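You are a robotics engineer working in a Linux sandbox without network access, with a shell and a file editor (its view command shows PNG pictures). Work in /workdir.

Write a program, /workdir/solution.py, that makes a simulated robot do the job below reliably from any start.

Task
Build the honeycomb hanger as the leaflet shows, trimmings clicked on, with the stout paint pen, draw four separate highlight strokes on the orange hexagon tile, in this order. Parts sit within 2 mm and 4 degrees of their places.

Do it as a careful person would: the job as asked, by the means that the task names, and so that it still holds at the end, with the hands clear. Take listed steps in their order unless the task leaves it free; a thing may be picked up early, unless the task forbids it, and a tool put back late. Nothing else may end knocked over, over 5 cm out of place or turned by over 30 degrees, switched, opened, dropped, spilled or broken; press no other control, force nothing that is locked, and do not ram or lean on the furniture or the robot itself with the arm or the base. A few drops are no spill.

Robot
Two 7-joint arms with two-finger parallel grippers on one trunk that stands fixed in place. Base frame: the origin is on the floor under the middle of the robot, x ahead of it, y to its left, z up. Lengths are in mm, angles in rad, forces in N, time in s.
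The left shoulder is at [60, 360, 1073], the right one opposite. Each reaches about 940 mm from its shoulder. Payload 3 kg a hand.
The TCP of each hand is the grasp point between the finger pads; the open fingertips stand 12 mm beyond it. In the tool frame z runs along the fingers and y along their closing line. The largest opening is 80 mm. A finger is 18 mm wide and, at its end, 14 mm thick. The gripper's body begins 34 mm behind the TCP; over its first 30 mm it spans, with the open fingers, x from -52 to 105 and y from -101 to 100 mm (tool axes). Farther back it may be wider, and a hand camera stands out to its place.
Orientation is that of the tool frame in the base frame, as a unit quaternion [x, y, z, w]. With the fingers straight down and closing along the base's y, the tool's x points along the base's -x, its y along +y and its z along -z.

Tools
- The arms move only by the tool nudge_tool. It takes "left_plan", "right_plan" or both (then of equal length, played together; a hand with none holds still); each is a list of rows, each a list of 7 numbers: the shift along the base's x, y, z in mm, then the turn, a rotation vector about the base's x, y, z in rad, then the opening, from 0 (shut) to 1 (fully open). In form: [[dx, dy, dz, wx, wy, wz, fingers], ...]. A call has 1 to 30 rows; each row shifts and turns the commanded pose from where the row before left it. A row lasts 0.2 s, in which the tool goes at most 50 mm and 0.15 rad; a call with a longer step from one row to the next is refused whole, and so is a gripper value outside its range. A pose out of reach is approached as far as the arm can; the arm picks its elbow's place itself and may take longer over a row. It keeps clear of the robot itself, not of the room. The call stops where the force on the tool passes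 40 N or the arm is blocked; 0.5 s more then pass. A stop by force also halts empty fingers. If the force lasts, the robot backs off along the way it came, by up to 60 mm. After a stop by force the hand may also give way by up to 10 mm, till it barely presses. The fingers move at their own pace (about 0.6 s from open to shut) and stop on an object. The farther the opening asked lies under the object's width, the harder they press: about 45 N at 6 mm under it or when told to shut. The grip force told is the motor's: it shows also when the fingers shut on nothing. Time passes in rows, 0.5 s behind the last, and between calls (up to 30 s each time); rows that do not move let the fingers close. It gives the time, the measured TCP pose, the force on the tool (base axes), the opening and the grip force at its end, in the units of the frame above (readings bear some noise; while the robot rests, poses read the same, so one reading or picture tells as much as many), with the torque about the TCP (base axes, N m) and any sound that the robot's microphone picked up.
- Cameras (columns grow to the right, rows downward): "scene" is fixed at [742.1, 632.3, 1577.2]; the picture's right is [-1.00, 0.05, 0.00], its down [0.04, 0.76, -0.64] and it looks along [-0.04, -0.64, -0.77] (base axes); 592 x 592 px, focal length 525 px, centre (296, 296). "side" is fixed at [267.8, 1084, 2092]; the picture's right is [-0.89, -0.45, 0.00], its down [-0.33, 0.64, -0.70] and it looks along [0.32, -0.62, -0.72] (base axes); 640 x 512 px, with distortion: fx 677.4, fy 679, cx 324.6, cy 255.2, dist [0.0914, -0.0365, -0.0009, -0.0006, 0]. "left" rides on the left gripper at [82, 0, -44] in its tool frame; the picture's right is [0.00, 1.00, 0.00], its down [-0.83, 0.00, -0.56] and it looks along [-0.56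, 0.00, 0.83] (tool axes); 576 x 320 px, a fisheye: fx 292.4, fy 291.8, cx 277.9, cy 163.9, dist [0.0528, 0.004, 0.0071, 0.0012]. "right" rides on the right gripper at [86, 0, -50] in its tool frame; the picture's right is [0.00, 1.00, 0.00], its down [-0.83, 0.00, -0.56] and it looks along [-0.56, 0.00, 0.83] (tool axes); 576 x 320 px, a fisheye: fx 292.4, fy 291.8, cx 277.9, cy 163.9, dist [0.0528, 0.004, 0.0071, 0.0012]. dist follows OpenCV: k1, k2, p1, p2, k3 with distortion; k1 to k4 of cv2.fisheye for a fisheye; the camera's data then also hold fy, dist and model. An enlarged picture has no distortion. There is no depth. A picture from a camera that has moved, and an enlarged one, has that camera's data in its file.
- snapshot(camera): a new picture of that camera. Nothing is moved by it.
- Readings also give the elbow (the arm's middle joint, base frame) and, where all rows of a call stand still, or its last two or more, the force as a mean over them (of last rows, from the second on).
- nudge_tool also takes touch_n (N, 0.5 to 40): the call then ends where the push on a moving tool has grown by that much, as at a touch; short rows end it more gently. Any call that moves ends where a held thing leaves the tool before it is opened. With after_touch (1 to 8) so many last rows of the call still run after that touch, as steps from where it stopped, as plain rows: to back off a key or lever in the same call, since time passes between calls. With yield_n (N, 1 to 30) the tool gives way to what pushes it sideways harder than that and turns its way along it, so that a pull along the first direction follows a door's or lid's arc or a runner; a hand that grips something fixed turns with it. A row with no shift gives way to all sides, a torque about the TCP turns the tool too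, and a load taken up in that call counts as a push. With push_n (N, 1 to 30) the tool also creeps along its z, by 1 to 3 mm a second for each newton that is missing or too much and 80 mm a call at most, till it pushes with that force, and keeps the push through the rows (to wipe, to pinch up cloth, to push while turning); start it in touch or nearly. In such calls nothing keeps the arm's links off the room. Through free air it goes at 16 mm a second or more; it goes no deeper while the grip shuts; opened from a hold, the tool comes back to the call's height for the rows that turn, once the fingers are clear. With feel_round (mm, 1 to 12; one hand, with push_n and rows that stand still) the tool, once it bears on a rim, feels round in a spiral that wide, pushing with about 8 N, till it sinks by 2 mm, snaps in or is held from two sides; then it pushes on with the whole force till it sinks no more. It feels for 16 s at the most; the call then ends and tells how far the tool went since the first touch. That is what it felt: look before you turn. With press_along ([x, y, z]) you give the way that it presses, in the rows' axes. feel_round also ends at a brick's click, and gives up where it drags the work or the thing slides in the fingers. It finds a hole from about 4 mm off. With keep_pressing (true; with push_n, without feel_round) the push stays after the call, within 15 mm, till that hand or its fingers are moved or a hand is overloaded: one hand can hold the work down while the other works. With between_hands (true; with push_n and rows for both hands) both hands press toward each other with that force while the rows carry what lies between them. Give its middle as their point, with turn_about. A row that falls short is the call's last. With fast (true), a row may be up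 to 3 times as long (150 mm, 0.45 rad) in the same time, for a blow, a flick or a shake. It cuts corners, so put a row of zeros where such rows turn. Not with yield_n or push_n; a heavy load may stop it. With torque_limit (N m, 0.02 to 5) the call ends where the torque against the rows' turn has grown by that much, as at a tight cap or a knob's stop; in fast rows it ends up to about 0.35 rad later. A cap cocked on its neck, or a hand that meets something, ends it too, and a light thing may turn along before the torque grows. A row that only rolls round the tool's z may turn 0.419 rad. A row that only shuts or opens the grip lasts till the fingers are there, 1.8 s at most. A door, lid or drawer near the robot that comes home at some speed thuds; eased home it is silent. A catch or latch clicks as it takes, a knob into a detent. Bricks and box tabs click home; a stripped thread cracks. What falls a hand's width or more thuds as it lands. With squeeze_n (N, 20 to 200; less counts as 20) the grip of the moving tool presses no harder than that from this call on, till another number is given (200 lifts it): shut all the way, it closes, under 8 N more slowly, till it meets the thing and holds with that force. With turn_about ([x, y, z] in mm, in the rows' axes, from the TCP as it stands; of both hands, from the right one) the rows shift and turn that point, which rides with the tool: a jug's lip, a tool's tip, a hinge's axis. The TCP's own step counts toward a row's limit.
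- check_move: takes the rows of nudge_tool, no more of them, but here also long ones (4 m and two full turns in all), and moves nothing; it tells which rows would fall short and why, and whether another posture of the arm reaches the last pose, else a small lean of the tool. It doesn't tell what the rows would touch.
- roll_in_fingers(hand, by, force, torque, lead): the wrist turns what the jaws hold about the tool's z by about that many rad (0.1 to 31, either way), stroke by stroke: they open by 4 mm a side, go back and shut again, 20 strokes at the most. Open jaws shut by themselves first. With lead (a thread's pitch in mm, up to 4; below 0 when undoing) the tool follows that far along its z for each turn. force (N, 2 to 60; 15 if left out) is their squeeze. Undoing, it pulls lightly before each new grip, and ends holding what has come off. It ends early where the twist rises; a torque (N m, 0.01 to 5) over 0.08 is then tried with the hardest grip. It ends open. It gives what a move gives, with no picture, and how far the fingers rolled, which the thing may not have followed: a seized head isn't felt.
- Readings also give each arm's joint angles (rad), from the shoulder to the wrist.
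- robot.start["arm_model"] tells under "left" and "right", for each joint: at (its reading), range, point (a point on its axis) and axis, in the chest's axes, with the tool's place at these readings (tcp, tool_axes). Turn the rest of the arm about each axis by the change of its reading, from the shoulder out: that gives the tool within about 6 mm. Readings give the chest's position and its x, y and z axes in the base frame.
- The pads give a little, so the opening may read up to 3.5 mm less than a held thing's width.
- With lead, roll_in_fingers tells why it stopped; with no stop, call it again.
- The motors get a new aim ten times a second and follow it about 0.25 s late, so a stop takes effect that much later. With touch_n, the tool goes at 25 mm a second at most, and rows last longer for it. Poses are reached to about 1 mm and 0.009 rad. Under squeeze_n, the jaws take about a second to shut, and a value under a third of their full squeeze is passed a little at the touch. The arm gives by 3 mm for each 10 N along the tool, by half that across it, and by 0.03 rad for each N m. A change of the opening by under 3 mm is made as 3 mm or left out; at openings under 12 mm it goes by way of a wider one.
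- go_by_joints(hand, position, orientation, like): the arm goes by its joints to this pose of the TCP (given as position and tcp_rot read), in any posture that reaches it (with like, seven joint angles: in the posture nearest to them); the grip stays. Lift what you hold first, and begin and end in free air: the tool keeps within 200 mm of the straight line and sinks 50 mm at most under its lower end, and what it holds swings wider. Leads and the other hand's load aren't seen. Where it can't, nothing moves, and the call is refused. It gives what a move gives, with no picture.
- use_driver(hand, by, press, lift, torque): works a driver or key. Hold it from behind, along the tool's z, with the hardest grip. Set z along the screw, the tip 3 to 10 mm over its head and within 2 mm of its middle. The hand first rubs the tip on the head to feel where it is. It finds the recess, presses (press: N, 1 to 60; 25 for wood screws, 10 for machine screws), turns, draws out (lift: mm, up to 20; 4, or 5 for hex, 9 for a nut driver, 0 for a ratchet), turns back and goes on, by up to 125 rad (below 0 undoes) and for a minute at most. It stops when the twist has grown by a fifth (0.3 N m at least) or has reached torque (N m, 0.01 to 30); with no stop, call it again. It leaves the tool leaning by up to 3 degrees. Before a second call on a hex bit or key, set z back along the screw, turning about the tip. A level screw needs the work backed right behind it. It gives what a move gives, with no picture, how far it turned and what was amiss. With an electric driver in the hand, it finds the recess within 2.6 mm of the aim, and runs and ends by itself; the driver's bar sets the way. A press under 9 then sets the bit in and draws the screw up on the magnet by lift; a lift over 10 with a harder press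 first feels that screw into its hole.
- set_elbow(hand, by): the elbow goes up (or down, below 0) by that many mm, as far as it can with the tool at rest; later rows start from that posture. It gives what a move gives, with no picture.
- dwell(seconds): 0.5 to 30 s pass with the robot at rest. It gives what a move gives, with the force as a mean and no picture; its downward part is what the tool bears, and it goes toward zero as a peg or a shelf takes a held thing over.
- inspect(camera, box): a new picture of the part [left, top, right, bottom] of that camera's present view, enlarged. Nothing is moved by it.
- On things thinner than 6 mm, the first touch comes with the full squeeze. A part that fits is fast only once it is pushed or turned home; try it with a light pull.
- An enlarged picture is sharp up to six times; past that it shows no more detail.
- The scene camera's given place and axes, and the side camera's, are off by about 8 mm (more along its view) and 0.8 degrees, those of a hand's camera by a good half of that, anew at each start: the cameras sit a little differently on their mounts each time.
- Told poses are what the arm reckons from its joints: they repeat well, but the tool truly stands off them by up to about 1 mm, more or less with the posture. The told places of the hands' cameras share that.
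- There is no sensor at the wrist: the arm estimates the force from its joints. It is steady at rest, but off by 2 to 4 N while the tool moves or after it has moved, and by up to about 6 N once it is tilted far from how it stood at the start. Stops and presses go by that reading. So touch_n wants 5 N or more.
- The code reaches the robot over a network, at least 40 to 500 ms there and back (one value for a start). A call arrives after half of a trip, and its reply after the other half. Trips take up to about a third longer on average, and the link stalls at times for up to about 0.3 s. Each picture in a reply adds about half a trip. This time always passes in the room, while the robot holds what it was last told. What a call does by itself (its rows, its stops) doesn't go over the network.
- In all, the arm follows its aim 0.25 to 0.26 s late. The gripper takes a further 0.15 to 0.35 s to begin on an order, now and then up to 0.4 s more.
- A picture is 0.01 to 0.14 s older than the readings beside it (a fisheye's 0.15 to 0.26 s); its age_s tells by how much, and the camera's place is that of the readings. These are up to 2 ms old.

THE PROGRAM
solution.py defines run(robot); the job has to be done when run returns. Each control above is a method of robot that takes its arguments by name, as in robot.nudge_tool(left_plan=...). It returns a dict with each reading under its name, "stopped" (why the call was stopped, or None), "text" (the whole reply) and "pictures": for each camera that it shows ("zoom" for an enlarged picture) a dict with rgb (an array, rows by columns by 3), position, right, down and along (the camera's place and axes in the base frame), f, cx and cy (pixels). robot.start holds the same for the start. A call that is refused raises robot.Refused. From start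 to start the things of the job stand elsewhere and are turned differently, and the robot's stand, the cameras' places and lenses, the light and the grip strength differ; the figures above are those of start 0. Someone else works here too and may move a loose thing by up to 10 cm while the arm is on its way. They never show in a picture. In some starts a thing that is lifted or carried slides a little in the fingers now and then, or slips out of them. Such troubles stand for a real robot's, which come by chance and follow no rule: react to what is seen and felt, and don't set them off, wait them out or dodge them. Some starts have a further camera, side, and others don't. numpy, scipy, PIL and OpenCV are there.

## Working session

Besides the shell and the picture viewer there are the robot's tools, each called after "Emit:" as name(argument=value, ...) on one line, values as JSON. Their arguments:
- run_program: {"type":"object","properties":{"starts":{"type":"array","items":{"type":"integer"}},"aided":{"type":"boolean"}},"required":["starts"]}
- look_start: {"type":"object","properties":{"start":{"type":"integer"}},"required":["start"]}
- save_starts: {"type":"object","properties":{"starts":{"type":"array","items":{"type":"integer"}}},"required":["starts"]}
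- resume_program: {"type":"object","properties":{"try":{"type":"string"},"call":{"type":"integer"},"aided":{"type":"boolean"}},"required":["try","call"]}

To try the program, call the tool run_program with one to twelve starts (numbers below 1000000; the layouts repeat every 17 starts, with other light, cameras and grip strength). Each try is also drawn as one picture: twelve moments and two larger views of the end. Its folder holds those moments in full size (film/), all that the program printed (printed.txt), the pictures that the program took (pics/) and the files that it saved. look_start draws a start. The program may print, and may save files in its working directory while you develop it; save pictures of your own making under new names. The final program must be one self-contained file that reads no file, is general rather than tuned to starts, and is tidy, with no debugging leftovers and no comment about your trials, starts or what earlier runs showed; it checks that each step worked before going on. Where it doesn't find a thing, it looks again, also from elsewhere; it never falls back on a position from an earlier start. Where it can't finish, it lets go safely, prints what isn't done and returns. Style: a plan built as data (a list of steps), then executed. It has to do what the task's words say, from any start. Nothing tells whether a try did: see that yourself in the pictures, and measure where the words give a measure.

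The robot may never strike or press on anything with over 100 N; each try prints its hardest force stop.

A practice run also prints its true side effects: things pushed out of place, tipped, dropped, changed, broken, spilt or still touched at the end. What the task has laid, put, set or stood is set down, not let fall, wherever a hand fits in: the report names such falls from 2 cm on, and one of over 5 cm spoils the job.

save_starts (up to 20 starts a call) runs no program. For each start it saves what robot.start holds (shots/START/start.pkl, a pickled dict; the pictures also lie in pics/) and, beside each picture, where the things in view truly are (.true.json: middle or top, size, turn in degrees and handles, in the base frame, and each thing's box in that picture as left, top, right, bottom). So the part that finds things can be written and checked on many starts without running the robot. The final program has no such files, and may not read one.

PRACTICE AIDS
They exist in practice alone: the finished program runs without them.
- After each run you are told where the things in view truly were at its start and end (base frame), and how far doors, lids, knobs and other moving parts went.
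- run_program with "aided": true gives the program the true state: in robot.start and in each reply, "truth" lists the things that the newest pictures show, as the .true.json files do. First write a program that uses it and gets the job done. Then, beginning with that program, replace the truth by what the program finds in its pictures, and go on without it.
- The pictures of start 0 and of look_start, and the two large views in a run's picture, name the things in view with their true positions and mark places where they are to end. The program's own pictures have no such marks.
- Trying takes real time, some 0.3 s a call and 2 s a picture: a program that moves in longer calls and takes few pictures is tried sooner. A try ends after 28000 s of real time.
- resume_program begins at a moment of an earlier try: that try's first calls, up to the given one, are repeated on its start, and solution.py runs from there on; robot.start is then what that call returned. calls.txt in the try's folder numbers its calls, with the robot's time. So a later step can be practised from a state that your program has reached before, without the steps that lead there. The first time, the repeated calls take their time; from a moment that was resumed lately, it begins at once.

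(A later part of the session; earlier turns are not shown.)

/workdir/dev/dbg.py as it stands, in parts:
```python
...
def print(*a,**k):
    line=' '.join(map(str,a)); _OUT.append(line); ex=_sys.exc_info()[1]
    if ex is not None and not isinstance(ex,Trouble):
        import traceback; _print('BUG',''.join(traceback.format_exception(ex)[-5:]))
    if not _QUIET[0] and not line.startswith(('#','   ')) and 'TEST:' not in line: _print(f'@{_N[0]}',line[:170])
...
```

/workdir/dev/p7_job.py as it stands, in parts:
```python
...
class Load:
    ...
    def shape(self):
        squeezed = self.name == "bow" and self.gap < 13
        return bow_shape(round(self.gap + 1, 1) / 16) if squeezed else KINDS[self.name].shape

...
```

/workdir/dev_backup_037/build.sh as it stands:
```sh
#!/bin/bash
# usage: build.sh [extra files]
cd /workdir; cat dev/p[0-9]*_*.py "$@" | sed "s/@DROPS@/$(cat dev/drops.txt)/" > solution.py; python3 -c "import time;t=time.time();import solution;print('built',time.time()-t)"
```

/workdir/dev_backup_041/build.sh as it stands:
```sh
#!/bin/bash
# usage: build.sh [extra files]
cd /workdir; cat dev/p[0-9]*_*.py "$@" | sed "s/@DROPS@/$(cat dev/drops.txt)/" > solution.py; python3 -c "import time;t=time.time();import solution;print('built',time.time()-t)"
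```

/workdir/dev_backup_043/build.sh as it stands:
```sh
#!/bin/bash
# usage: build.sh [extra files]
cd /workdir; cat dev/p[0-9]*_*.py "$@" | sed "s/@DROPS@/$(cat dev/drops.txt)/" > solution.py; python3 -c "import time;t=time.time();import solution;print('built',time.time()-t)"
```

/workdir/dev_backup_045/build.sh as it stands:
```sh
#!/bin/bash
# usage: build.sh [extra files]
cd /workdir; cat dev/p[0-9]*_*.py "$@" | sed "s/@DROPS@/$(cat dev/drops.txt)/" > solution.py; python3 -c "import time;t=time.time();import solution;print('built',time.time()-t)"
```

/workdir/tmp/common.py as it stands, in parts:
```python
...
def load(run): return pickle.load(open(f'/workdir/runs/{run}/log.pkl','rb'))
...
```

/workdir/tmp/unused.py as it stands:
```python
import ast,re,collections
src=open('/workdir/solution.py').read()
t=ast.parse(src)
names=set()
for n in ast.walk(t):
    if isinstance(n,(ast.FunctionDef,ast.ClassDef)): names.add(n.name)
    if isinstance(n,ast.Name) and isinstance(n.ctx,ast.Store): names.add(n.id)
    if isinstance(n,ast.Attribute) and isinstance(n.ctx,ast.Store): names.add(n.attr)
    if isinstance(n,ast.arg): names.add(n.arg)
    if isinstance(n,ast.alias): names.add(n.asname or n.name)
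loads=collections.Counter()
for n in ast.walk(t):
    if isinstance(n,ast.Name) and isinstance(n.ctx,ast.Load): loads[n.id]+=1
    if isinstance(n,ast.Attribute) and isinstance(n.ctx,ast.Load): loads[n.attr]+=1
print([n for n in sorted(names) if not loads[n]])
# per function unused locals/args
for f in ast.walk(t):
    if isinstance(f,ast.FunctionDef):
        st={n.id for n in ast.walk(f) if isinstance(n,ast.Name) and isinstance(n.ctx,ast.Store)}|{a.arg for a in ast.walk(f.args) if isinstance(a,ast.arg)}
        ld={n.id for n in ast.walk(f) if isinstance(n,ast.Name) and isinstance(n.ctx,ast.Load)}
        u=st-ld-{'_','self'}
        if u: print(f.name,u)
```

```bash
cd /workdir; : > dev/drops.txt; dev/build.sh; wc -l solution.py; awk 'length>120' solution.py | wc -l; python3 tmp/unused.py; timeout 400 python3 tmp/plan1.py 2>&1 | grep -c FAIL; mkdir -p dev_backup_053; cp dev/*.py dev/build.sh dev_backup_053/; cp solution.py dev_backup_053/solution_clean.py; grep -n "open(\|pickle\|truth" solution.py
```

```text
built 0.7044973373413086
2179 solution.py
0
['_', 'run']
0
```

Emit:
run_program(starts=[2012,2013,2014,2015,2016,2017,2018,2019,2020,2021,2022,2023], aided=false)

```text
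start 2012: the program ran to its end; ended at 541 s after 315 calls; force stops 0; side effects: none; picture: runs/053_start2012/film.png
truly, at the start (base frame, mm): honeycomb frame middle [828.0, 84.0, 753.0], turned -83.0 degrees; teal hexagon tile middle [674.0, 3.0, 747.0], turned -180.0 degrees; orange hexagon tile middle [852.0, 272.0, 747.0], turned -73.0 degrees; white hexagon tile middle [635.0, 110.0, 747.0], turned -138.0 degrees; red bead middle [762.0, 275.0, 747.0], turned 2.0 degrees; small sunflower middle [757.0, -235.0, 747.0], turned 142.0 degrees; gingham bow middle [686.0, -96.0, 748.0], turned 62.0 degrees; resin bee middle [924.0, 377.0, 747.0], turned -63.0 degrees; stout paint pen middle [787.0, -325.0, 811.0], turned -127.0 degrees; pen stand middle [786.0, -326.0, 763.0], turned -127.0 degrees
truly, at the end (base frame, mm): honeycomb frame middle [746.0, 62.0, 753.0], turned -83.0 degrees; teal hexagon tile middle [720.0, 118.0, 753.0], turned 157.0 degrees; orange hexagon tile middle [693.0, 55.0, 753.0], turned -83.0 degrees; white hexagon tile middle [734.0, 1.0, 753.0], turned -143.0 degrees; red bead middle [715.0, 58.0, 767.0], turned -2.0 degrees; small sunflower middle [734.0, 1.0, 768.0], turned 133.0 degrees; gingham bow middle [759.0, 63.0, 768.0], turned -83.0 degrees; resin bee middle [720.0, 118.0, 768.0], turned -83.0 degrees; stout paint pen middle [788.0, -325.0, 812.0], turned -122.0 degrees; pen stand middle [786.0, -326.0, 763.0], turned -127.0 degrees
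truly, parts that move: top drawer tower drawer slides from 0 (shut) to 304 (open) mm: 0 at the start, 0 to 0 on the way, 0 at the end
done

start 2013: the program ran to its end; ended at 440 s after 263 calls; force stops 0; side effects: none; picture: runs/053_start2013/film.png
truly, at the start (base frame, mm): honeycomb frame middle [825.0, 7.0, 753.0], turned 106.0 degrees; teal hexagon tile middle [710.0, -186.0, 747.0], turned -179.0 degrees; orange hexagon tile middle [678.0, 357.0, 747.0], turned 9.0 degrees; white hexagon tile middle [590.0, 174.0, 747.0], turned -35.0 degrees; red bead middle [628.0, 71.0, 747.0], turned 104.0 degrees; small sunflower middle [596.0, -50.0, 747.0], turned -125.0 degrees; gingham bow middle [681.0, -273.0, 748.0], turned 115.0 degrees; resin bee middle [712.0, 222.0, 747.0], turned -131.0 degrees; stout paint pen middle [832.0, -304.0, 811.0], turned -66.0 degrees
truly, at the end (base frame, mm): honeycomb frame middle [694.0, 34.0, 753.0], turned 106.0 degrees; teal hexagon tile middle [728.0, -18.0, 753.0], turned 166.0 degrees; orange hexagon tile middle [745.0, 49.0, 753.0], turned 106.0 degrees; white hexagon tile middle [697.0, 96.0, 753.0], turned -14.0 degrees; red bead middle [724.0, 42.0, 767.0], turned 110.0 degrees; small sunflower middle [696.0, 95.0, 768.0], turned -109.0 degrees; gingham bow middle [681.0, 30.0, 768.0], turned 106.0 degrees; resin bee middle [728.0, -18.0, 768.0], turned 105.0 degrees; stout paint pen middle [833.0, -304.0, 812.0], turned -81.0 degrees
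done

start 2014: the program ran to its end; ended at 532 s after 288 calls; force stops 0; side effects: none; picture: runs/053_start2014/film.png
truly, at the start (base frame, mm): honeycomb frame middle [837.0, -68.0, 753.0], turned -85.0 degrees; teal hexagon tile middle [665.0, -336.0, 747.0], turned -167.0 degrees; orange hexagon tile middle [752.0, 300.0, 747.0], turned -167.0 degrees; white hexagon tile middle [757.0, 184.0, 747.0], turned 153.0 degrees; red bead middle [585.0, 131.0, 747.0], turned 169.0 degrees; small sunflower middle [612.0, -91.0, 747.0], turned 113.0 degrees; gingham bow middle [773.0, -497.0, 748.0], turned -57.0 degrees; resin bee middle [658.0, 18.0, 747.0], turned -129.0 degrees; stout paint pen middle [772.0, -359.0, 811.0], turned -102.0 degrees; pen stand middle [771.0, -359.0, 763.0], turned -102.0 degrees
truly, at the end (base frame, mm): honeycomb frame middle [701.0, -17.0, 753.0], turned -85.0 degrees; teal hexagon tile middle [676.0, 40.0, 753.0], turned -145.0 degrees; orange hexagon tile middle [649.0, -22.0, 753.0], turned -84.0 degrees; white hexagon tile middle [688.0, -78.0, 753.0], turned 155.0 degrees; red bead middle [670.0, -20.0, 767.0], turned 165.0 degrees; small sunflower middle [688.0, -77.0, 768.0], turned 132.0 degrees; gingham bow middle [715.0, -16.0, 768.0], turned -85.0 degrees; resin bee middle [677.0, 40.0, 768.0], turned -85.0 degrees; stout paint pen middle [773.0, -358.0, 812.0], turned -101.0 degrees; pen stand middle [771.0, -359.0, 763.0], turned -102.0 degrees
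done

start 2015: the program ran to its end; ended at 596 s after 325 calls; force stops 0; side effects: none; picture: runs/053_start2015/film.png
truly, at the start (base frame, mm): honeycomb frame middle [734.0, 28.0, 753.0], turned -59.0 degrees; teal hexagon tile middle [851.0, -399.0, 747.0], turned -86.0 degrees; orange hexagon tile middle [608.0, 238.0, 747.0], turned -172.0 degrees; white hexagon tile middle [758.0, 362.0, 747.0], turned 123.0 degrees; red bead middle [740.0, 205.0, 747.0], turned 23.0 degrees; small sunflower middle [617.0, -218.0, 747.0], turned 85.0 degrees; gingham bow middle [922.0, -239.0, 748.0], turned 45.0 degrees; resin bee middle [641.0, 336.0, 747.0], turned -179.0 degrees; stout paint pen middle [748.0, -247.0, 811.0], turned -97.0 degrees
truly, at the end (base frame, mm): honeycomb frame middle [683.0, 27.0, 753.0], turned -59.0 degrees; teal hexagon tile middle [637.0, 69.0, 753.0], turned -60.0 degrees; orange hexagon tile middle [638.0, 0.0, 753.0], turned -59.0 degrees; white hexagon tile middle [697.0, -33.0, 753.0], turned 121.0 degrees; red bead middle [657.0, 12.0, 767.0], turned 23.0 degrees; small sunflower middle [697.0, -33.0, 768.0], turned 84.0 degrees; gingham bow middle [695.0, 34.0, 768.0], turned -59.0 degrees; resin bee middle [637.0, 69.0, 768.0], turned -59.0 degrees; stout paint pen middle [746.0, -244.0, 812.0], turned -90.0 degrees; pen stand middle [745.0, -244.0, 763.0], turned -106.0 degrees
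done

start 2016: the program ran to its end; ended at 646 s after 320 calls; force stops 0; side effects: none; picture: runs/053_start2016/film.png
truly, at the start (base frame, mm): honeycomb frame middle [714.0, -54.0, 753.0], turned 123.0 degrees; teal hexagon tile middle [652.0, -351.0, 747.0], turned -162.0 degrees; orange hexagon tile middle [816.0, 358.0, 747.0], turned -153.0 degrees; white hexagon tile middle [793.0, 202.0, 747.0], turned -105.0 degrees; red bead middle [690.0, 214.0, 747.0], turned 160.0 degrees; small sunflower middle [792.0, -305.0, 747.0], turned 104.0 degrees; gingham bow middle [897.0, -87.0, 748.0], turned -17.0 degrees; resin bee middle [677.0, 165.0, 747.0], turned 169.0 degrees; stout paint pen middle [792.0, -377.0, 811.0], turned -94.0 degrees; pen stand middle [791.0, -378.0, 763.0], turned -94.0 degrees
truly, at the end (base frame, mm): honeycomb frame middle [651.0, -13.0, 753.0], turned 123.0 degrees; teal hexagon tile middle [700.0, -52.0, 753.0], turned -177.0 degrees; orange hexagon tile middle [696.0, 16.0, 753.0], turned 123.0 degrees; white hexagon tile middle [635.0, 47.0, 753.0], turned -117.0 degrees; red bead middle [677.0, 4.0, 767.0], turned 162.0 degrees; small sunflower middle [635.0, 47.0, 768.0], turned 123.0 degrees; gingham bow middle [640.0, -20.0, 768.0], turned 123.0 degrees; resin bee middle [699.0, -52.0, 768.0], turned 123.0 degrees; stout paint pen middle [792.0, -377.0, 812.0], turned -99.0 degrees; pen stand middle [791.0, -378.0, 763.0], turned -95.0 degrees
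truly, parts that move: top drawer tower drawer slides from 0 (shut) to 304 (open) mm: 0 at the start, 0 to 0 on the way, 0 at the end
draw stroke 1: the right hand lost its hold
the pen fell
draw stroke 1: the right hand lost its hold
the pen fell
done

start 2017: the program ran to its end; ended at 491 s after 294 calls; force stops 0; side effects: none; picture: runs/053_start2017/film.png
truly, at the start (base frame, mm): honeycomb frame middle [826.0, 153.0, 753.0], turned -2.0 degrees; teal hexagon tile middle [644.0, -283.0, 747.0], turned 54.0 degrees; orange hexagon tile middle [703.0, 447.0, 747.0], turned -77.0 degrees; white hexagon tile middle [634.0, 100.0, 747.0], turned 72.0 degrees; red bead middle [665.0, 204.0, 747.0], turned -89.0 degrees; small sunflower middle [747.0, 17.0, 747.0], turned 17.0 degrees; gingham bow middle [867.0, -160.0, 748.0], turned 80.0 degrees; resin bee middle [803.0, 300.0, 747.0], turned 95.0 degrees; stout paint pen middle [859.0, -332.0, 811.0], turned -68.0 degrees; pen stand middle [859.0, -333.0, 763.0], turned -68.0 degrees
truly, at the end (base frame, mm): honeycomb frame middle [681.0, -22.0, 753.0], turned -2.0 degrees; teal hexagon tile middle [622.0, -39.0, 753.0], turned 58.0 degrees; orange hexagon tile middle [680.0, -75.0, 753.0], turned -2.0 degrees; white hexagon tile middle [740.0, -43.0, 753.0], turned -2.0 degrees; red bead middle [680.0, -53.0, 767.0], turned -90.0 degrees; small sunflower middle [740.0, -43.0, 768.0], turned 35.0 degrees; gingham bow middle [683.0, 15.0, 768.0], turned 179.0 degrees; resin bee middle [622.0, -39.0, 768.0], turned -2.0 degrees; stout paint pen middle [858.0, -333.0, 812.0], turned -72.0 degrees
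done

start 2018: the program ran to its end; ended at 431 s after 277 calls; force stops 0; side effects: none; picture: runs/053_start2018/film.png
truly, at the start (base frame, mm): honeycomb frame middle [812.0, -81.0, 753.0], turned 14.0 degrees; teal hexagon tile middle [768.0, -273.0, 747.0], turned -172.0 degrees; orange hexagon tile middle [823.0, 305.0, 747.0], turned 94.0 degrees; white hexagon tile middle [805.0, 198.0, 747.0], turned -50.0 degrees; red bead middle [587.0, -93.0, 747.0], turned 28.0 degrees; small sunflower middle [607.0, -159.0, 747.0], turned 164.0 degrees; gingham bow middle [659.0, 148.0, 748.0], turned -93.0 degrees; resin bee middle [610.0, 237.0, 747.0], turned -117.0 degrees; stout paint pen middle [828.0, -373.0, 811.0], turned -55.0 degrees
truly, at the end (base frame, mm): honeycomb frame middle [665.0, 0.0, 753.0], turned 14.0 degrees; teal hexagon tile middle [612.0, -33.0, 753.0], turned 134.0 degrees; orange hexagon tile middle [678.0, -51.0, 753.0], turned 14.0 degrees; white hexagon tile middle [727.0, -4.0, 753.0], turned -46.0 degrees; red bead middle [672.0, -30.0, 767.0], turned 22.0 degrees; small sunflower middle [727.0, -4.0, 768.0], turned 159.0 degrees; gingham bow middle [662.0, 13.0, 768.0], turned 14.0 degrees; resin bee middle [612.0, -33.0, 768.0], turned 14.0 degrees; stout paint pen middle [829.0, -373.0, 812.0], turned -55.0 degrees
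done

start 2019: the program ran to its end; ended at 415 s after 235 calls; force stops 0; side effects: none; picture: runs/053_start2019/film.png
truly, at the start (base frame, mm): honeycomb frame middle [742.0, 99.0, 753.0], turned -157.0 degrees; teal hexagon tile middle [884.0, -133.0, 747.0], turned 80.0 degrees; orange hexagon tile middle [772.0, 361.0, 747.0], turned 2.0 degrees; white hexagon tile middle [661.0, 413.0, 747.0], turned -1.0 degrees; red bead middle [665.0, 279.0, 747.0], turned 123.0 degrees; small sunflower middle [673.0, -347.0, 747.0], turned 15.0 degrees; gingham bow middle [733.0, -123.0, 748.0], turned 79.0 degrees; resin bee middle [804.0, 261.0, 747.0], turned -51.0 degrees; stout paint pen middle [764.0, -249.0, 811.0], turned -80.0 degrees; pen stand middle [763.0, -250.0, 763.0], turned -80.0 degrees
truly, at the end (base frame, mm): honeycomb frame middle [658.0, 4.0, 753.0], turned -157.0 degrees; teal hexagon tile middle [705.0, 44.0, 753.0], turned 83.0 degrees; orange hexagon tile middle [637.0, 52.0, 753.0], turned -157.0 degrees; white hexagon tile middle [597.0, -3.0, 753.0], turned -37.0 degrees; red bead middle [646.0, 32.0, 767.0], turned 127.0 degrees; small sunflower middle [597.0, -2.0, 768.0], turned 23.0 degrees; gingham bow middle [733.0, -123.0, 748.0], turned 79.0 degrees; resin bee middle [705.0, 44.0, 768.0], turned -147.0 degrees; stout paint pen middle [764.0, -249.0, 811.0], turned -80.0 degrees
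click the bee on: the bee clicked on, but is not seen in its place
click the bee on: the bee clicked on, but is not seen in its place
click the bee on: the bee clicked on, but is not seen in its place
click the bee on: the bee clicked on, but is not seen in its place
click the bee on: the bee clicked on, but is not seen in its place
not done: click the bee on; click the bow on; draw stroke 1; draw stroke 2; draw stroke 3; draw stroke 4; put the pen back; put the pen stand back

start 2020: the program ran to its end; ended at 474 s after 301 calls; force stops 0; side effects: none; picture: runs/053_start2020/film.png
truly, at the start (base frame, mm): honeycomb frame middle [858.0, 135.0, 753.0], turned 76.0 degrees; teal hexagon tile middle [822.0, -199.0, 747.0], turned 54.0 degrees; orange hexagon tile middle [751.0, 345.0, 747.0], turned 78.0 degrees; white hexagon tile middle [637.0, 324.0, 747.0], turned 19.0 degrees; red bead middle [646.0, 60.0, 747.0], turned 78.0 degrees; small sunflower middle [731.0, -23.0, 747.0], turned 178.0 degrees; gingham bow middle [675.0, -238.0, 748.0], turned 54.0 degrees; resin bee middle [666.0, 236.0, 747.0], turned 111.0 degrees; stout paint pen middle [681.0, -350.0, 811.0], turned -114.0 degrees; pen stand middle [679.0, -351.0, 763.0], turned -114.0 degrees
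truly, at the end (base frame, mm): honeycomb frame middle [709.0, 107.0, 753.0], turned 77.0 degrees; teal hexagon tile middle [715.0, 45.0, 753.0], turned 77.0 degrees; orange hexagon tile middle [761.0, 95.0, 753.0], turned 77.0 degrees; white hexagon tile middle [742.0, 160.0, 753.0], turned 17.0 degrees; red bead middle [739.0, 100.0, 767.0], turned 75.0 degrees; small sunflower middle [741.0, 160.0, 768.0], turned -175.0 degrees; gingham bow middle [696.0, 110.0, 768.0], turned 76.0 degrees; resin bee middle [714.0, 45.0, 768.0], turned 76.0 degrees; stout paint pen middle [681.0, -350.0, 812.0], turned -134.0 degrees; pen stand middle [680.0, -350.0, 763.0], turned -114.0 degrees
truly, parts that move: top drawer tower drawer slides from 0 (shut) to 304 (open) mm: 0 at the start, 0 to 0 on the way, 0 at the end
done

start 2021: the program ran to its end; ended at 624 s after 330 calls; force stops 0; side effects: none; picture: runs/053_start2021/film.png
truly, at the start (base frame, mm): honeycomb frame middle [845.0, 23.0, 753.0], turned -165.0 degrees; teal hexagon tile middle [673.0, -330.0, 747.0], turned 112.0 degrees; orange hexagon tile middle [746.0, 240.0, 747.0], turned -3.0 degrees; white hexagon tile middle [671.0, -6.0, 747.0], turned 6.0 degrees; red bead middle [627.0, 168.0, 747.0], turned -12.0 degrees; small sunflower middle [672.0, -143.0, 747.0], turned 103.0 degrees; gingham bow middle [602.0, -102.0, 748.0], turned 101.0 degrees; resin bee middle [853.0, 314.0, 747.0], turned -33.0 degrees; stout paint pen middle [776.0, -299.0, 811.0], turned -100.0 degrees; pen stand middle [775.0, -300.0, 763.0], turned -100.0 degrees
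truly, at the end (base frame, mm): honeycomb frame middle [671.0, -19.0, 753.0], turned -166.0 degrees; teal hexagon tile middle [724.0, 13.0, 753.0], turned 74.0 degrees; orange hexagon tile middle [658.0, 32.0, 753.0], turned -166.0 degrees; white hexagon tile middle [610.0, -15.0, 753.0], turned -46.0 degrees; red bead middle [664.0, 10.0, 767.0], turned -18.0 degrees; small sunflower middle [609.0, -15.0, 768.0], turned 122.0 degrees; gingham bow middle [674.0, -33.0, 768.0], turned -165.0 degrees; resin bee middle [724.0, 13.0, 768.0], turned -166.0 degrees; stout paint pen middle [777.0, -298.0, 812.0], turned -101.0 degrees; pen stand middle [775.0, -299.0, 763.0], turned -100.0 degrees
lay the white tile into the frame: the left hand lost its hold
the white tile fell
done

start 2022: the program ran to its end; ended at 405 s after 198 calls; force stops 0; side effects: none; picture: runs/053_start2022/film.png
truly, at the start (base frame, mm): honeycomb frame middle [771.0, 68.0, 753.0], turned 2.0 degrees; teal hexagon tile middle [784.0, -407.0, 747.0], turned 106.0 degrees; orange hexagon tile middle [820.0, 255.0, 747.0], turned -13.0 degrees; white hexagon tile middle [649.0, 259.0, 747.0], turned -110.0 degrees; red bead middle [743.0, 229.0, 747.0], turned -46.0 degrees; small sunflower middle [738.0, -101.0, 747.0], turned 85.0 degrees; gingham bow middle [896.0, -174.0, 748.0], turned 124.0 degrees; resin bee middle [687.0, -95.0, 747.0], turned 79.0 degrees; stout paint pen middle [707.0, -205.0, 811.0], turned -82.0 degrees; pen stand middle [707.0, -206.0, 763.0], turned -82.0 degrees
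truly, at the end (base frame, mm): honeycomb frame middle [665.0, 37.0, 753.0], turned 1.0 degrees; teal hexagon tile middle [606.0, 17.0, 753.0], turned 121.0 degrees; orange hexagon tile middle [666.0, -15.0, 753.0], turned 1.0 degrees; white hexagon tile middle [724.0, 20.0, 753.0], turned -119.0 degrees; red bead middle [666.0, 7.0, 767.0], turned -44.0 degrees; small sunflower middle [724.0, 20.0, 768.0], turned 109.0 degrees; gingham bow middle [944.0, -223.0, 748.0], turned 105.0 degrees; resin bee middle [606.0, 17.0, 768.0], turned 1.0 degrees; stout paint pen middle [787.0, -292.0, 812.0], turned -81.0 degrees
click the bow on: the bow could not be taken
click the bow on: the bow could not be taken
click the bow on: the bow could not be taken
click the bow on: the bow could not be taken
click the bow on: the bow could not be taken
not done: click the bow on; draw stroke 1; draw stroke 2; draw stroke 3; draw stroke 4; put the pen back; put the pen stand back

start 2023: the program ran to its end; ended at 631 s after 328 calls; force stops 0; side effects: none; picture: runs/053_start2023/film.png
truly, at the start (base frame, mm): honeycomb frame middle [775.0, 27.0, 753.0], turned -138.0 degrees; teal hexagon tile middle [808.0, -454.0, 747.0], turned 72.0 degrees; orange hexagon tile middle [672.0, 268.0, 747.0], turned -52.0 degrees; white hexagon tile middle [856.0, 298.0, 747.0], turned -22.0 degrees; red bead middle [839.0, 191.0, 747.0], turned 76.0 degrees; small sunflower middle [808.0, -161.0, 747.0], turned -70.0 degrees; gingham bow middle [929.0, -320.0, 748.0], turned 37.0 degrees; resin bee middle [736.0, 346.0, 747.0], turned 31.0 degrees; stout paint pen middle [820.0, -326.0, 811.0], turned -100.0 degrees
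truly, at the end (base frame, mm): honeycomb frame middle [709.0, -55.0, 753.0], turned -137.0 degrees; teal hexagon tile middle [739.0, -1.0, 753.0], turned 42.0 degrees; orange hexagon tile middle [673.0, -16.0, 753.0], turned -137.0 degrees; white hexagon tile middle [653.0, -81.0, 753.0], turned -17.0 degrees; red bead middle [688.0, -32.0, 767.0], turned 79.0 degrees; small sunflower middle [653.0, -81.0, 768.0], turned -65.0 degrees; gingham bow middle [718.0, -65.0, 768.0], turned -138.0 degrees; resin bee middle [740.0, -1.0, 768.0], turned -137.0 degrees; stout paint pen middle [821.0, -325.0, 812.0], turned -116.0 degrees
done
```

```bash
cd /workdir; ls runs/053_start2017 runs/053_start2017/pics | head -30; cat runs/053_start2017/pics/005*.json | head -40; head -20 runs/053_start2017/calls.txt; cat tmp/zooms.py; cat dev/p3_vision.py; sed -n 1,112p dev/p2_things.py
```

```text
runs/053_start2017:
calls.txt
film
film.png
pics
printed.txt
solution.py

runs/053_start2017/pics:
000_left.json
000_left.png
000_right.json
000_right.png
000_scene.json
000_scene.png
000_side.json
000_side.png
005_zoom.json
005_zoom.png
006_zoom.json
006_zoom.png
007_zoom.json
007_zoom.png
008_zoom.json
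008_zoom.png
009_zoom.json
009_zoom.png
010_zoom.json
010_zoom.png
011_zoom.json
{"position": [532.8, 150.7, 1140.7], "right": [-0.0002, 1.0, 0.001], "down": [0.8282, -0.0004, 0.5603], "along": [0.5603, 0.001, -0.8282], "f": 331.9, "cx": 289.5, "cy": 129.1, "age_s": 0.21}1 1.8 s nudge_tool
2 3.6 s nudge_tool
3 6.0 s nudge_tool
4 6.1 s inspect
5 6.5 s inspect
6 7.0 s inspect
7 8.3 s inspect
8 9.4 s inspect
9 11.0 s inspect
10 11.7 s inspect
11 12.7 s inspect
12 14.2 s inspect
13 17.7 s nudge_tool
14 17.7 s inspect
15 21.4 s nudge_tool
16 24.0 s nudge_tool
17 24.1 s inspect
18 24.3 s inspect
19 25.5 s inspect
20 26.6 s inspect
import cv2,sys,numpy as np,glob
d=glob.glob('/workdir/runs/'+sys.argv[1]+'*')[0]; ims=[]
for k in sys.argv[2].split(','):
    im=cv2.imread(f'{d}/pics/{int(k):03d}_zoom.png'); im=cv2.resize(im,(400,400),interpolation=cv2.INTER_AREA); cv2.putText(im,k,(4,18),0,.6,(255,0,0),2); ims.append(im)
n=int(sys.argv[3]) if len(sys.argv)>3 else 4
ims+=[0*ims[0]]*(-len(ims)%n)
cv2.imwrite('/workdir/tmp/a.png',np.vstack([np.hstack(ims[i:i+n]) for i in range(0,len(ims),n)]))

# --------------------------------------------------------------------------- seeing

class View:
    """An enlarged picture of a hand's camera, with the true place of that camera."""

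    def __init__(self, picture, tool, camera, hiders=()):
        self.rgb = picture["rgb"]
        self.f, self.centre = picture["f"], np.array([picture["cx"], picture["cy"]]) - 0.5
        self.size = np.array(self.rgb.shape[1::-1])
        self.tool, self.camera = tool, camera
        self.hiders = list(hiders)
        self.tone = cv2.GaussianBlur(np.log(self.rgb.astype(np.float32) + 30), (0, 0), 0.9)

    def pixels(self, points):
        q = apply(inv(self.camera), points)
        return self.centre + self.f * q[..., :2] / np.maximum(q[..., 2:], 1)

    def on_plane(self, pixels, z):
        """The points at that height which the pixels show."""
        rays = np.append((pixels - self.centre) / self.f, np.ones_like(pixels[..., :1]), -1) @ self.camera[:3, :3].T
        return self.camera[:3, 3] + rays * (z - self.camera[2, 3]) / rays[..., 2:]

    def sample(self, image, pixels):
        flat = pixels.astype(np.float32).reshape(len(pixels), -1, 2)
        values = cv2.remap(image, flat, None, cv2.INTER_LINEAR, borderMode=cv2.BORDER_REPLICATE)
        return values.reshape(pixels.shape[:-1] + image.shape[2:])

    def shows(self, points, others=()):
        """Which points lie in the picture, hidden neither by the fingers nor by the other things."""
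        at = self.pixels(points)
        seen = np.all((at > 4) & (at < self.size - 5), axis=-1)
        for shape, T in self.hiders + list(others):
            back = inv(T)
            seen &= ~shape.hides(apply(back, self.camera[:3, 3]), apply(back, points), grow=0.3)
        return seen

    def edges(self, shape, T, others=(), sparse=1.0):
        """Per visible edge point: its pixel, the normal there, how a twist of T moves it, and mm per pixel."""
        C = inv(self.camera) @ T
        points, along = shape.edges(inv(C)[:3, 3], sparse)
        seen = self.shows(apply(T, points), others) if len(points) else np.zeros(0, bool)
        points, along = points[seen], along[seen]
        q = apply(C, points)
        slope = np.zeros((len(q), 2, 3))
        slope[:, 0, 0] = slope[:, 1, 1] = 1
        slope[:, :, 2] = -q[:, :2] / q[:, 2:]
        slope = slope @ C[:3, :3] * (self.f / q[:, 2])[:, None, None]
        tangent = np.einsum("nij,nj->ni", slope, along)
        normal = tangent[:, ::-1] * [1, -1] / np.maximum(norm(tangent), 1e-9)[:, None]
        motion = np.concatenate([slope, np.cross(points[:, None], slope)], axis=2)
        return self.centre + self.f * q[:, :2] / q[:, 2:], normal, motion, q[:, 2] / self.f

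    def nearest_edges(self, pixels, normal, reach):
        """How far along each normal the picture's edge lies (pixels), and whether there is one."""
        steps = np.arange(-reach - 2, reach + 3)
        tangent = normal[:, ::-1] * [1, -1]
        strip = self.sample(self.tone, pixels[:, None, None] + steps[:, None, None] * normal[:, None, None]
                            + np.arange(-2, 3)[:, None] * tangent[:, None, None])
        across = norm((strip[:, 2:] - strip[:, :-2]).mean(2)) / 2
        lengthwise = norm(strip[:, 1:-1, -1] - strip[:, 1:-1, 0]) / 4
        before, here, after = across[:, :-2], across[:, 1:-1], across[:, 2:]
        peak = (here >= before) & (here > after) & (here > 0.014) & (here > 1.5 * lengthwise[:, 1:-1])
        best = np.argmax(peak * np.sqrt(here) * np.exp(-0.8 * (steps[2:-2] / reach) ** 2), axis=1)
        k = np.arange(len(best)), best
        fraction = 0.5 * (before[k] - after[k]) / np.minimum(before[k] - 2 * here[k] + after[k], -1e-9)
        return steps[2:-2][best] + np.clip(fraction, -1, 1), peak[k]

    def directions(self, blur):
        """The direction of the picture's edges as cosine and sine of twice their normal's angle."""
        gx, gy = (cv2.Sobel(self.tone, cv2.CV_32F, *order, scale=1 / 8) for order in ((1, 0), (0, 1)))
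        xx, yy, xy = (gx * gx).sum(2), (gy * gy).sum(2), (gx * gy).sum(2)
        return cv2.GaussianBlur(np.dstack([xx - yy, 2 * xy]) / (xx + yy + 0.035 ** 2)[..., None], (0, 0), blur)


class Sighting(NamedTuple):
    """A fitted pose, and the share of the edges in view that agree with it."""

    pose: np.ndarray
    quality: float = 0.0


BY_QUALITY = operator.attrgetter("quality")


def refine(view, shape, T, expected, doubt, others=(), reaches=(2.5, 1.5, 1.0, 0.6, 0.4)):
    """Pulls a shape onto the picture's edges; doubt tells how far it may stand from the expected pose."""
    for reach in reaches:
        pixels, normal, motion, scale = view.edges(shape, T, others)
        if len(pixels) < 15:
            return Sighting(T)
        offset, found = view.nearest_edges(pixels, normal, max(2, int(reach / scale.mean())))
        offset, slope = offset * scale, np.einsum("ni,nij->nj", normal, motion) * scale[:, None]
        away = inv(expected) @ T
        away = np.r_[away[:3, 3], Rotation.from_matrix(away[:3, :3]).as_rotvec()]
        stiff, step = 1 / np.square(doubt), np.zeros(6)
        for _ in range(6):
            loose = max(0.3 * reach, 0.5 * scale.mean())
            weight = found / (1 + ((offset - slope @ step) / loose) ** 2) * min(1, 60 / len(pixels)) / loose ** 2
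            step = np.linalg.solve(slope.T @ (slope * weight[:, None]) + np.diag(stiff),
                                   slope.T @ (weight * offset) - stiff * away)
        T = T @ twist(step)
    agree = found & (abs(offset - slope @ step) < np.maximum(0.35, 1.1 * scale))
    return Sighting(T, agree.mean())


def locate(view, shape, guesses, doubt, shift=(3, 3, 0), turn=0.0, others=(), tries=3):
    """The best fit of a shape within that shift, and that turn about its own z, of one of the guesses."""
    pixels, _, _, scale = view.edges(shape, guesses[0], others)
    if len(pixels) < 15:
        return Sighting(guesses[0])
    size = norm(pixels - pixels.mean(0)).mean() * scale.mean()
    grain = max(1.0, 2 * scale.mean(), max(shift) / 12)
    field = view.directions(0.5 * grain / scale.mean())
    shifts = box(*(np.linspace(-s, s, 2 * round(s / g) + 1) for s, g in zip(shift, (grain, grain, 2 * grain))))

    def best_shift(T):
        at, normal, motion, _ = view.edges(shape, T, others, sparse=max(1, len(pixels) / 130))
        if len(at) < 8:
            return -1, T
        wanted = np.c_[normal[:, 0] ** 2 - normal[:, 1] ** 2, 2 * normal[:, 0] * normal[:, 1]]
        moved = at[:, None] + (shifts @ T[:3, :3]) @ motion[:, :, :3].transpose(0, 2, 1)
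        score = np.einsum("nsk,nk->s", view.sample(field, moved), wanted) / len(at)
        return score.max(), pose(*shifts[score.argmax()]) @ T

    peaks, yaws = [], np.linspace(-turn, turn, 2 * round(turn * size / grain) + 1)
    for guess in guesses:
        starts = [best_shift(guess @ pose(yaw=yaw)) for yaw in yaws]
        peaks += [s for k, s in enumerate(starts) if s[0] >= max(n[0] for n in starts[max(0, k - 2):k + 3])]
    peaks.sort(key=lambda peak: -peak[0])
    reaches = grain * np.array([1.5, 1.2, 0.8, 0.6, 0.4])
    return max((refine(view, shape, T, T, doubt, others, reaches) for _, T in peaks[:tries]), key=BY_QUALITY)

# --------------------------------------------------------------------------- the kit

TILE_RADIUS, TILE_HEIGHT, TILE_WIDTH = 31.9, 14.0, 55.3
HANGING_HOLE = (0.0, 22.0)
CELLS = {"orange": (0.0, -34.0), "teal": (-58.9, 0.0), "white": (58.9, 0.0), "top": (0.0, 34.0)}
POCKETS = ("orange", "white", "teal")
LOBE_RADIUS, POCKET_RADIUS = 42.0, 32.5
FLOOR, RIM, DECK, PEG_TOP = 6.0, 11.0, 20.0, 26.0
BORE = 2.1                              # the radius of the hole under a trimming
PEGS = {"bead": (0.0, -12.0), "sunflower": CELLS["white"], "bee": CELLS["teal"], "bow": (0.0, 44.0)}
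SEATS = {**{name: pose(*CELLS[name], FLOOR) for name in POCKETS},
         **{name: pose(*peg, DECK) for name, peg in PEGS.items()}}
FINGERTIP, FINGER_WIDTH, FULL_GAP = 12.0, 18.0, 80.0
TILT_RANGE = (-44 * DEG, 20 * DEG)      # beyond it the hand's body or its camera would meet the table
LEAFLET_LEAN = 0.6                      # how far the leaflet leans back for each mm of its height
PEN_LENGTH, PEN_RADIUS, PEN_FOOT, STAND_HEIGHT = 125.0, 7.9, 9.0, 46.0


def hexagon(radius, z, centre=(0, 0)):
    return ring(radius, z, centre, corners=6)


def hexagon_discs(radius, top, centre=(0, 0)):
    """Discs (x, y, radius, top) that fill a hexagon."""
    corners = hexagon(radius * 0.7, 0, centre)[:6, :2]
    return [(*centre, radius * 0.866, top)] + [(*c, radius * 0.26, top) for c in corners]


@functools.lru_cache
def frame_shape(mounted=frozenset()):
    """The frame with these parts on it."""
    lines, hiders = [ring(9, DECK + 0.35, PEGS["bow"])], []
    bodies = [lathe([(1.95, RIM), (1.95, PEG_TOP - 2.2), (1.2, PEG_TOP - 1)], centre=peg, corners=16)
              for name, peg in PEGS.items() if name not in mounted]
    bodies.append(lathe([(9, RIM), (9, DECK + 0.35)], centre=PEGS["bow"]))
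    for name, centre in CELLS.items():
        hiders.append(lathe([(LOBE_RADIUS, 0.5), (LOBE_RADIUS, RIM)], centre=centre, corners=6))
        for z in (0.5, RIM):
            corners = hexagon(LOBE_RADIUS, z, centre)
            for side in np.stack([corners[:-1], corners[1:]], 1):
                if np.sum(norm(np.array(list(CELLS.values())) - side.mean(0)[:2]) < LOBE_RADIUS) == 1:
                    lines.append(side * 0.88 + side[::-1] * 0.12)
        if name in mounted:
            bodies.append(lathe([(TILE_RADIUS, RIM + 0.3), (TILE_RADIUS, DECK)], centre=centre, corners=6))
        elif name in POCKETS:
            lines.append(hexagon(POCKET_RADIUS, RIM, centre))
    return Shape(bodies, lines, hiders, step=2.0)


def tile_shape(hole):
    body = lathe([(TILE_RADIUS, 1.0), (TILE_RADIUS, TILE_HEIGHT)], corners=6)
    return Shape([body], [hexagon(TILE_RADIUS, TILE_HEIGHT)] + 3 * [ring(2.55, TILE_HEIGHT, hole)], step=1.3)


def bead_shape():
    lines = [ring(7.5, 10), ring(4, 14), ring(BORE, 0)]
    return Shape([lathe([(6, 0), (7.5, 2), (7.5, 10), (4, 14)])], lines, step=0.5)


def sunflower_shape():
    radius = np.tile([14.2, 15.7, 16.9, 18, 18.9, 18, 16.9, 15.7], 11)[:81]
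    angle = (np.arange(81) / 8 - 0.5) * np.pi / 5
    petals = np.c_[radius * np.cos(angle), radius * np.sin(angle), np.full(81, 3.3)]
    underside = [petals * [1, 1, 0], ring(7.45, 0), ring(BORE, 0)]
    return Shape([lathe([(7.45, 3.3), (7.45, 12.6), (5.4, 15)])], [petals] + underside,
                 [lathe([(19.6, 0), (19.6, 3.1)], corners=16)], step=0.8)


def bee_shape():
    length, width, waist, dome = 15.9, 8.35, 9.1, 4.8
    back = [(length * np.cos(a), waist + dome * np.sin(a)) for a in np.linspace(0, 1.45, 6)]
    arc = np.linspace(0, np.pi, 13)
    lines = 2 * [ring(BORE, 0)]
    for x in (-11.5, -7.4, -3.85, 3.85, 7.15, 10.5):
        size = np.sqrt(1 - (x / length) ** 2)
        lines.append(np.c_[np.full(15, x), np.r_[1, np.cos(arc), -1] * width * size,
                           np.r_[0.5, waist + dome * size * np.sin(arc), 0.5]])
        lines.append(box([x], [-0.9 * width * size, 0.9 * width * size], [0]))
    wing = apply(pose(-1, 4.8, 0, -0.49), lathe([(7.5, 13.3), (7.5, 14.6)], narrow=0.48, corners=24))
    return Shape([lathe([(length, 0)] + back, narrow=width / length), wing, wing * [1, -1, 1]], lines, step=0.8)


@functools.lru_cache
def bow_shape(narrow=1.0):
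    """The bow is soft: a grip across its knot narrows it."""
    x = np.array([9, 13.7, 17.6, 20.9, 25.5, 27.8, 29, 28.2, 25.9])
    z = np.array([10.3, 12.85, 14.5, 14.6, 13.9, 12, 8.5, 5, 2.4])
    half = np.array([7.6, 9.1, 9.95, 10.55, 11.35, 11.8, 12, 11.8, 11.5])
    hems = [np.c_[x, y, z] for y in (half, -half)]
    stripes = [np.c_[x, y + 0 * x, z][4 * (abs(y) > 9):] for y in (-10, -5, 0, 5, 10)]
    checks = [box([x], ys, [z]) for x, z in ((17.6, 14.5), (25.96, 13.5), (28.85, 7.85))
              for ys in ((-9.5, -5.3), (0.3, 4.7))]
    tail = np.c_[[3.5, 16.15, 18.9, 26.75, 15.9], [-10, -35, -27.1, -27.5, -14], np.full(5, 3.8)]
    loop = np.vstack(hems + [box([6], [-3, 3], [7, 9]), box([20], [-10, 10], [1.2])])
    both = [np.array([side, narrow, 1]) for side in (1, -1)]
    lines = [line * side for line in hems + stripes + checks + [tail] for side in both]
    knot = lathe([(8.05, 2), (8.05, 12.4), (5.1, 16.6)], narrow=narrow)
    return Shape([knot], lines + [ring(5.1, 16.6, narrow=narrow)], [loop * side for side in both], step=0.9)


def pen_shape():
    nib = lathe([(0.5, 0), (1, 0.6), (1, 4.5)], corners=12)
    holder = lathe([(1.5, 4.4), (4.7, 14.3), (4.7, 22.5)])
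    neck = lathe([(6.5, 22), (PEN_RADIUS, 23.4), (PEN_RADIUS, 49.2)])
    label = lathe([(7.5, 49), (7.5, 112.2)])
    cap = lathe([(PEN_RADIUS, 112), (PEN_RADIUS, PEN_LENGTH - 1), (7, PEN_LENGTH)])
    rims = [ring(7.7, 49.2), ring(PEN_RADIUS, 112), ring(7, PEN_LENGTH)]
    return Shape([nib, holder, neck, label, cap], rims, step=1.2)


def stand_shape():
```

View /workdir/runs/053_start2017/film.png

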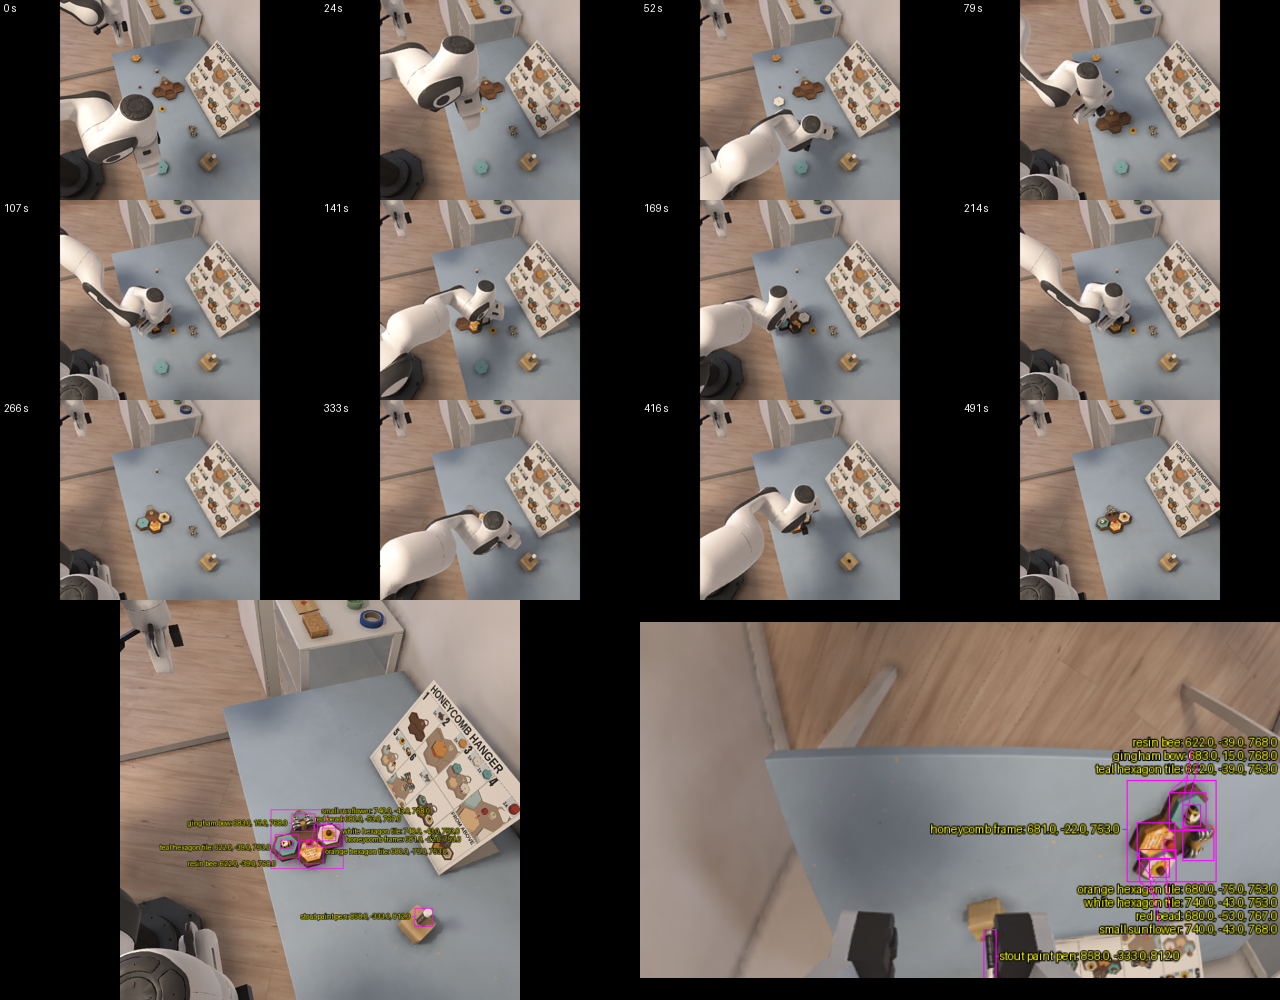

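```bash
cd /workdir; : > dev/drops.txt; dev/build.sh dev/dbg.py; python3 - <<'E'
import json,glob,numpy as np,cv2,sys
def near(run,pt,maxoff=0.22):
    out=[]
    for f in sorted(glob.glob(f'/workdir/runs/{run}/pics/*_zoom.json')):
        j=json.load(open(f)); d=np.array(pt)-j['position']; q=np.array([d@j['right'],d@j['down'],d@j['along']]); im=cv2.imread(f[:-4]+'png'); h,w=im.shape[:2]
        u=j['cx']+j['f']*q[0]/q[2]; v=j['cy']+j['f']*q[1]/q[2]
        if q[2]>0 and abs(u/w-.5)<maxoff and abs(v/h-.5)<maxoff and j['f']/q[2]>1.5: out.append(int(f.split('/')[-1][:3]))
    return out
print(near('053_start2017',(867,-160,748)))
print(near('053_start2019',(705,44,768)))
print(near('053_start2022',(896,-174,748)),near('053_start2022',(944,-223,748)))
E
```

```text
built 0.7937324047088623
[14, 223, 226]
[7, 32, 137, 146, 209, 210, 219, 220, 221, 222, 226, 227, 230, 231, 232, 233, 237, 238, 241, 242, 243, 244, 248, 249, 252, 253, 254, 255, 258, 259, 263, 264, 265, 266, 269, 270]
[14, 214] [14, 218, 222, 226, 230, 234]
```

Emit:
run_program(starts=[2017,2019,2022], aided=true)

```text
start 2017: the program ran to its end; ended at 555 s after 323 calls; force stops 0; side effects: none; picture: runs/054_start2017/film.png
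truly, at the start (base frame, mm): honeycomb frame middle [826.0, 153.0, 753.0], turned -2.0 degrees; teal hexagon tile middle [644.0, -283.0, 747.0], turned 54.0 degrees; orange hexagon tile middle [703.0, 447.0, 747.0], turned -77.0 degrees; white hexagon tile middle [634.0, 100.0, 747.0], turned 72.0 degrees; red bead middle [665.0, 204.0, 747.0], turned -89.0 degrees; small sunflower middle [747.0, 17.0, 747.0], turned 17.0 degrees; gingham bow middle [867.0, -160.0, 748.0], turned 80.0 degrees; resin bee middle [803.0, 300.0, 747.0], turned 95.0 degrees; stout paint pen middle [859.0, -332.0, 811.0], turned -68.0 degrees; pen stand middle [859.0, -333.0, 763.0], turned -68.0 degrees
truly, at the end (base frame, mm): honeycomb frame middle [682.0, -23.0, 753.0], turned -2.0 degrees; teal hexagon tile middle [623.0, -41.0, 753.0], turned 58.0 degrees; orange hexagon tile middle [681.0, -76.0, 753.0], turned -2.0 degrees; white hexagon tile middle [741.0, -44.0, 753.0], turned -1.0 degrees; red bead middle [681.0, -54.0, 767.0], turned -90.0 degrees; small sunflower middle [740.0, -44.0, 768.0], turned -1.0 degrees; gingham bow middle [683.0, -10.0, 768.0], turned -1.0 degrees; resin bee middle [623.0, -40.0, 768.0], turned -2.0 degrees; stout paint pen middle [860.0, -332.0, 812.0], turned -52.0 degrees
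@323 done

start 2019: the program ran to its end; ended at 678 s after 343 calls; force stops 0; side effects: none; picture: runs/054_start2019/film.png
truly, at the start (base frame, mm): honeycomb frame middle [742.0, 99.0, 753.0], turned -157.0 degrees; teal hexagon tile middle [884.0, -133.0, 747.0], turned 80.0 degrees; orange hexagon tile middle [772.0, 361.0, 747.0], turned 2.0 degrees; white hexagon tile middle [661.0, 413.0, 747.0], turned -1.0 degrees; red bead middle [665.0, 279.0, 747.0], turned 123.0 degrees; small sunflower middle [673.0, -347.0, 747.0], turned 15.0 degrees; gingham bow middle [733.0, -123.0, 748.0], turned 79.0 degrees; resin bee middle [804.0, 261.0, 747.0], turned -51.0 degrees; stout paint pen middle [764.0, -249.0, 811.0], turned -80.0 degrees; pen stand middle [763.0, -250.0, 763.0], turned -80.0 degrees
truly, at the end (base frame, mm): honeycomb frame middle [660.0, 3.0, 753.0], turned -156.0 degrees; teal hexagon tile middle [706.0, 45.0, 753.0], turned 83.0 degrees; orange hexagon tile middle [638.0, 52.0, 753.0], turned -156.0 degrees; white hexagon tile middle [599.0, -3.0, 753.0], turned -37.0 degrees; red bead middle [648.0, 32.0, 767.0], turned 128.0 degrees; small sunflower middle [598.0, -3.0, 768.0], turned 22.0 degrees; gingham bow middle [665.0, -9.0, 768.0], turned -156.0 degrees; resin bee middle [707.0, 44.0, 768.0], turned -156.0 degrees; stout paint pen middle [766.0, -250.0, 812.0], turned -85.0 degrees
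@44 lay the orange tile into the frame: the left hand lost its hold
@46 the orange tile fell
@191 click the bee on: the left hand lost its hold
@192 the bee fell
@343 done

start 2022: the program ran to its end; ended at 477 s after 296 calls; force stops 0; side effects: none; picture: runs/054_start2022/film.png
truly, at the start (base frame, mm): honeycomb frame middle [771.0, 68.0, 753.0], turned 2.0 degrees; teal hexagon tile middle [784.0, -407.0, 747.0], turned 106.0 degrees; orange hexagon tile middle [820.0, 255.0, 747.0], turned -13.0 degrees; white hexagon tile middle [649.0, 259.0, 747.0], turned -110.0 degrees; red bead middle [743.0, 229.0, 747.0], turned -46.0 degrees; small sunflower middle [738.0, -101.0, 747.0], turned 85.0 degrees; gingham bow middle [896.0, -174.0, 748.0], turned 124.0 degrees; resin bee middle [687.0, -95.0, 747.0], turned 79.0 degrees; stout paint pen middle [707.0, -205.0, 811.0], turned -82.0 degrees; pen stand middle [707.0, -206.0, 763.0], turned -82.0 degrees
truly, at the end (base frame, mm): honeycomb frame middle [665.0, 41.0, 753.0], turned 2.0 degrees; teal hexagon tile middle [607.0, 21.0, 753.0], turned 121.0 degrees; orange hexagon tile middle [667.0, -12.0, 753.0], turned 2.0 degrees; white hexagon tile middle [725.0, 24.0, 753.0], turned -119.0 degrees; red bead middle [666.0, 10.0, 767.0], turned -44.0 degrees; small sunflower middle [724.0, 24.0, 768.0], turned 110.0 degrees; gingham bow middle [665.0, 54.0, 768.0], turned 2.0 degrees; resin bee middle [607.0, 20.0, 768.0], turned 2.0 degrees; stout paint pen middle [709.0, -205.0, 812.0], turned -67.0 degrees; pen stand middle [708.0, -206.0, 763.0], turned -82.0 degrees
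@296 done
```

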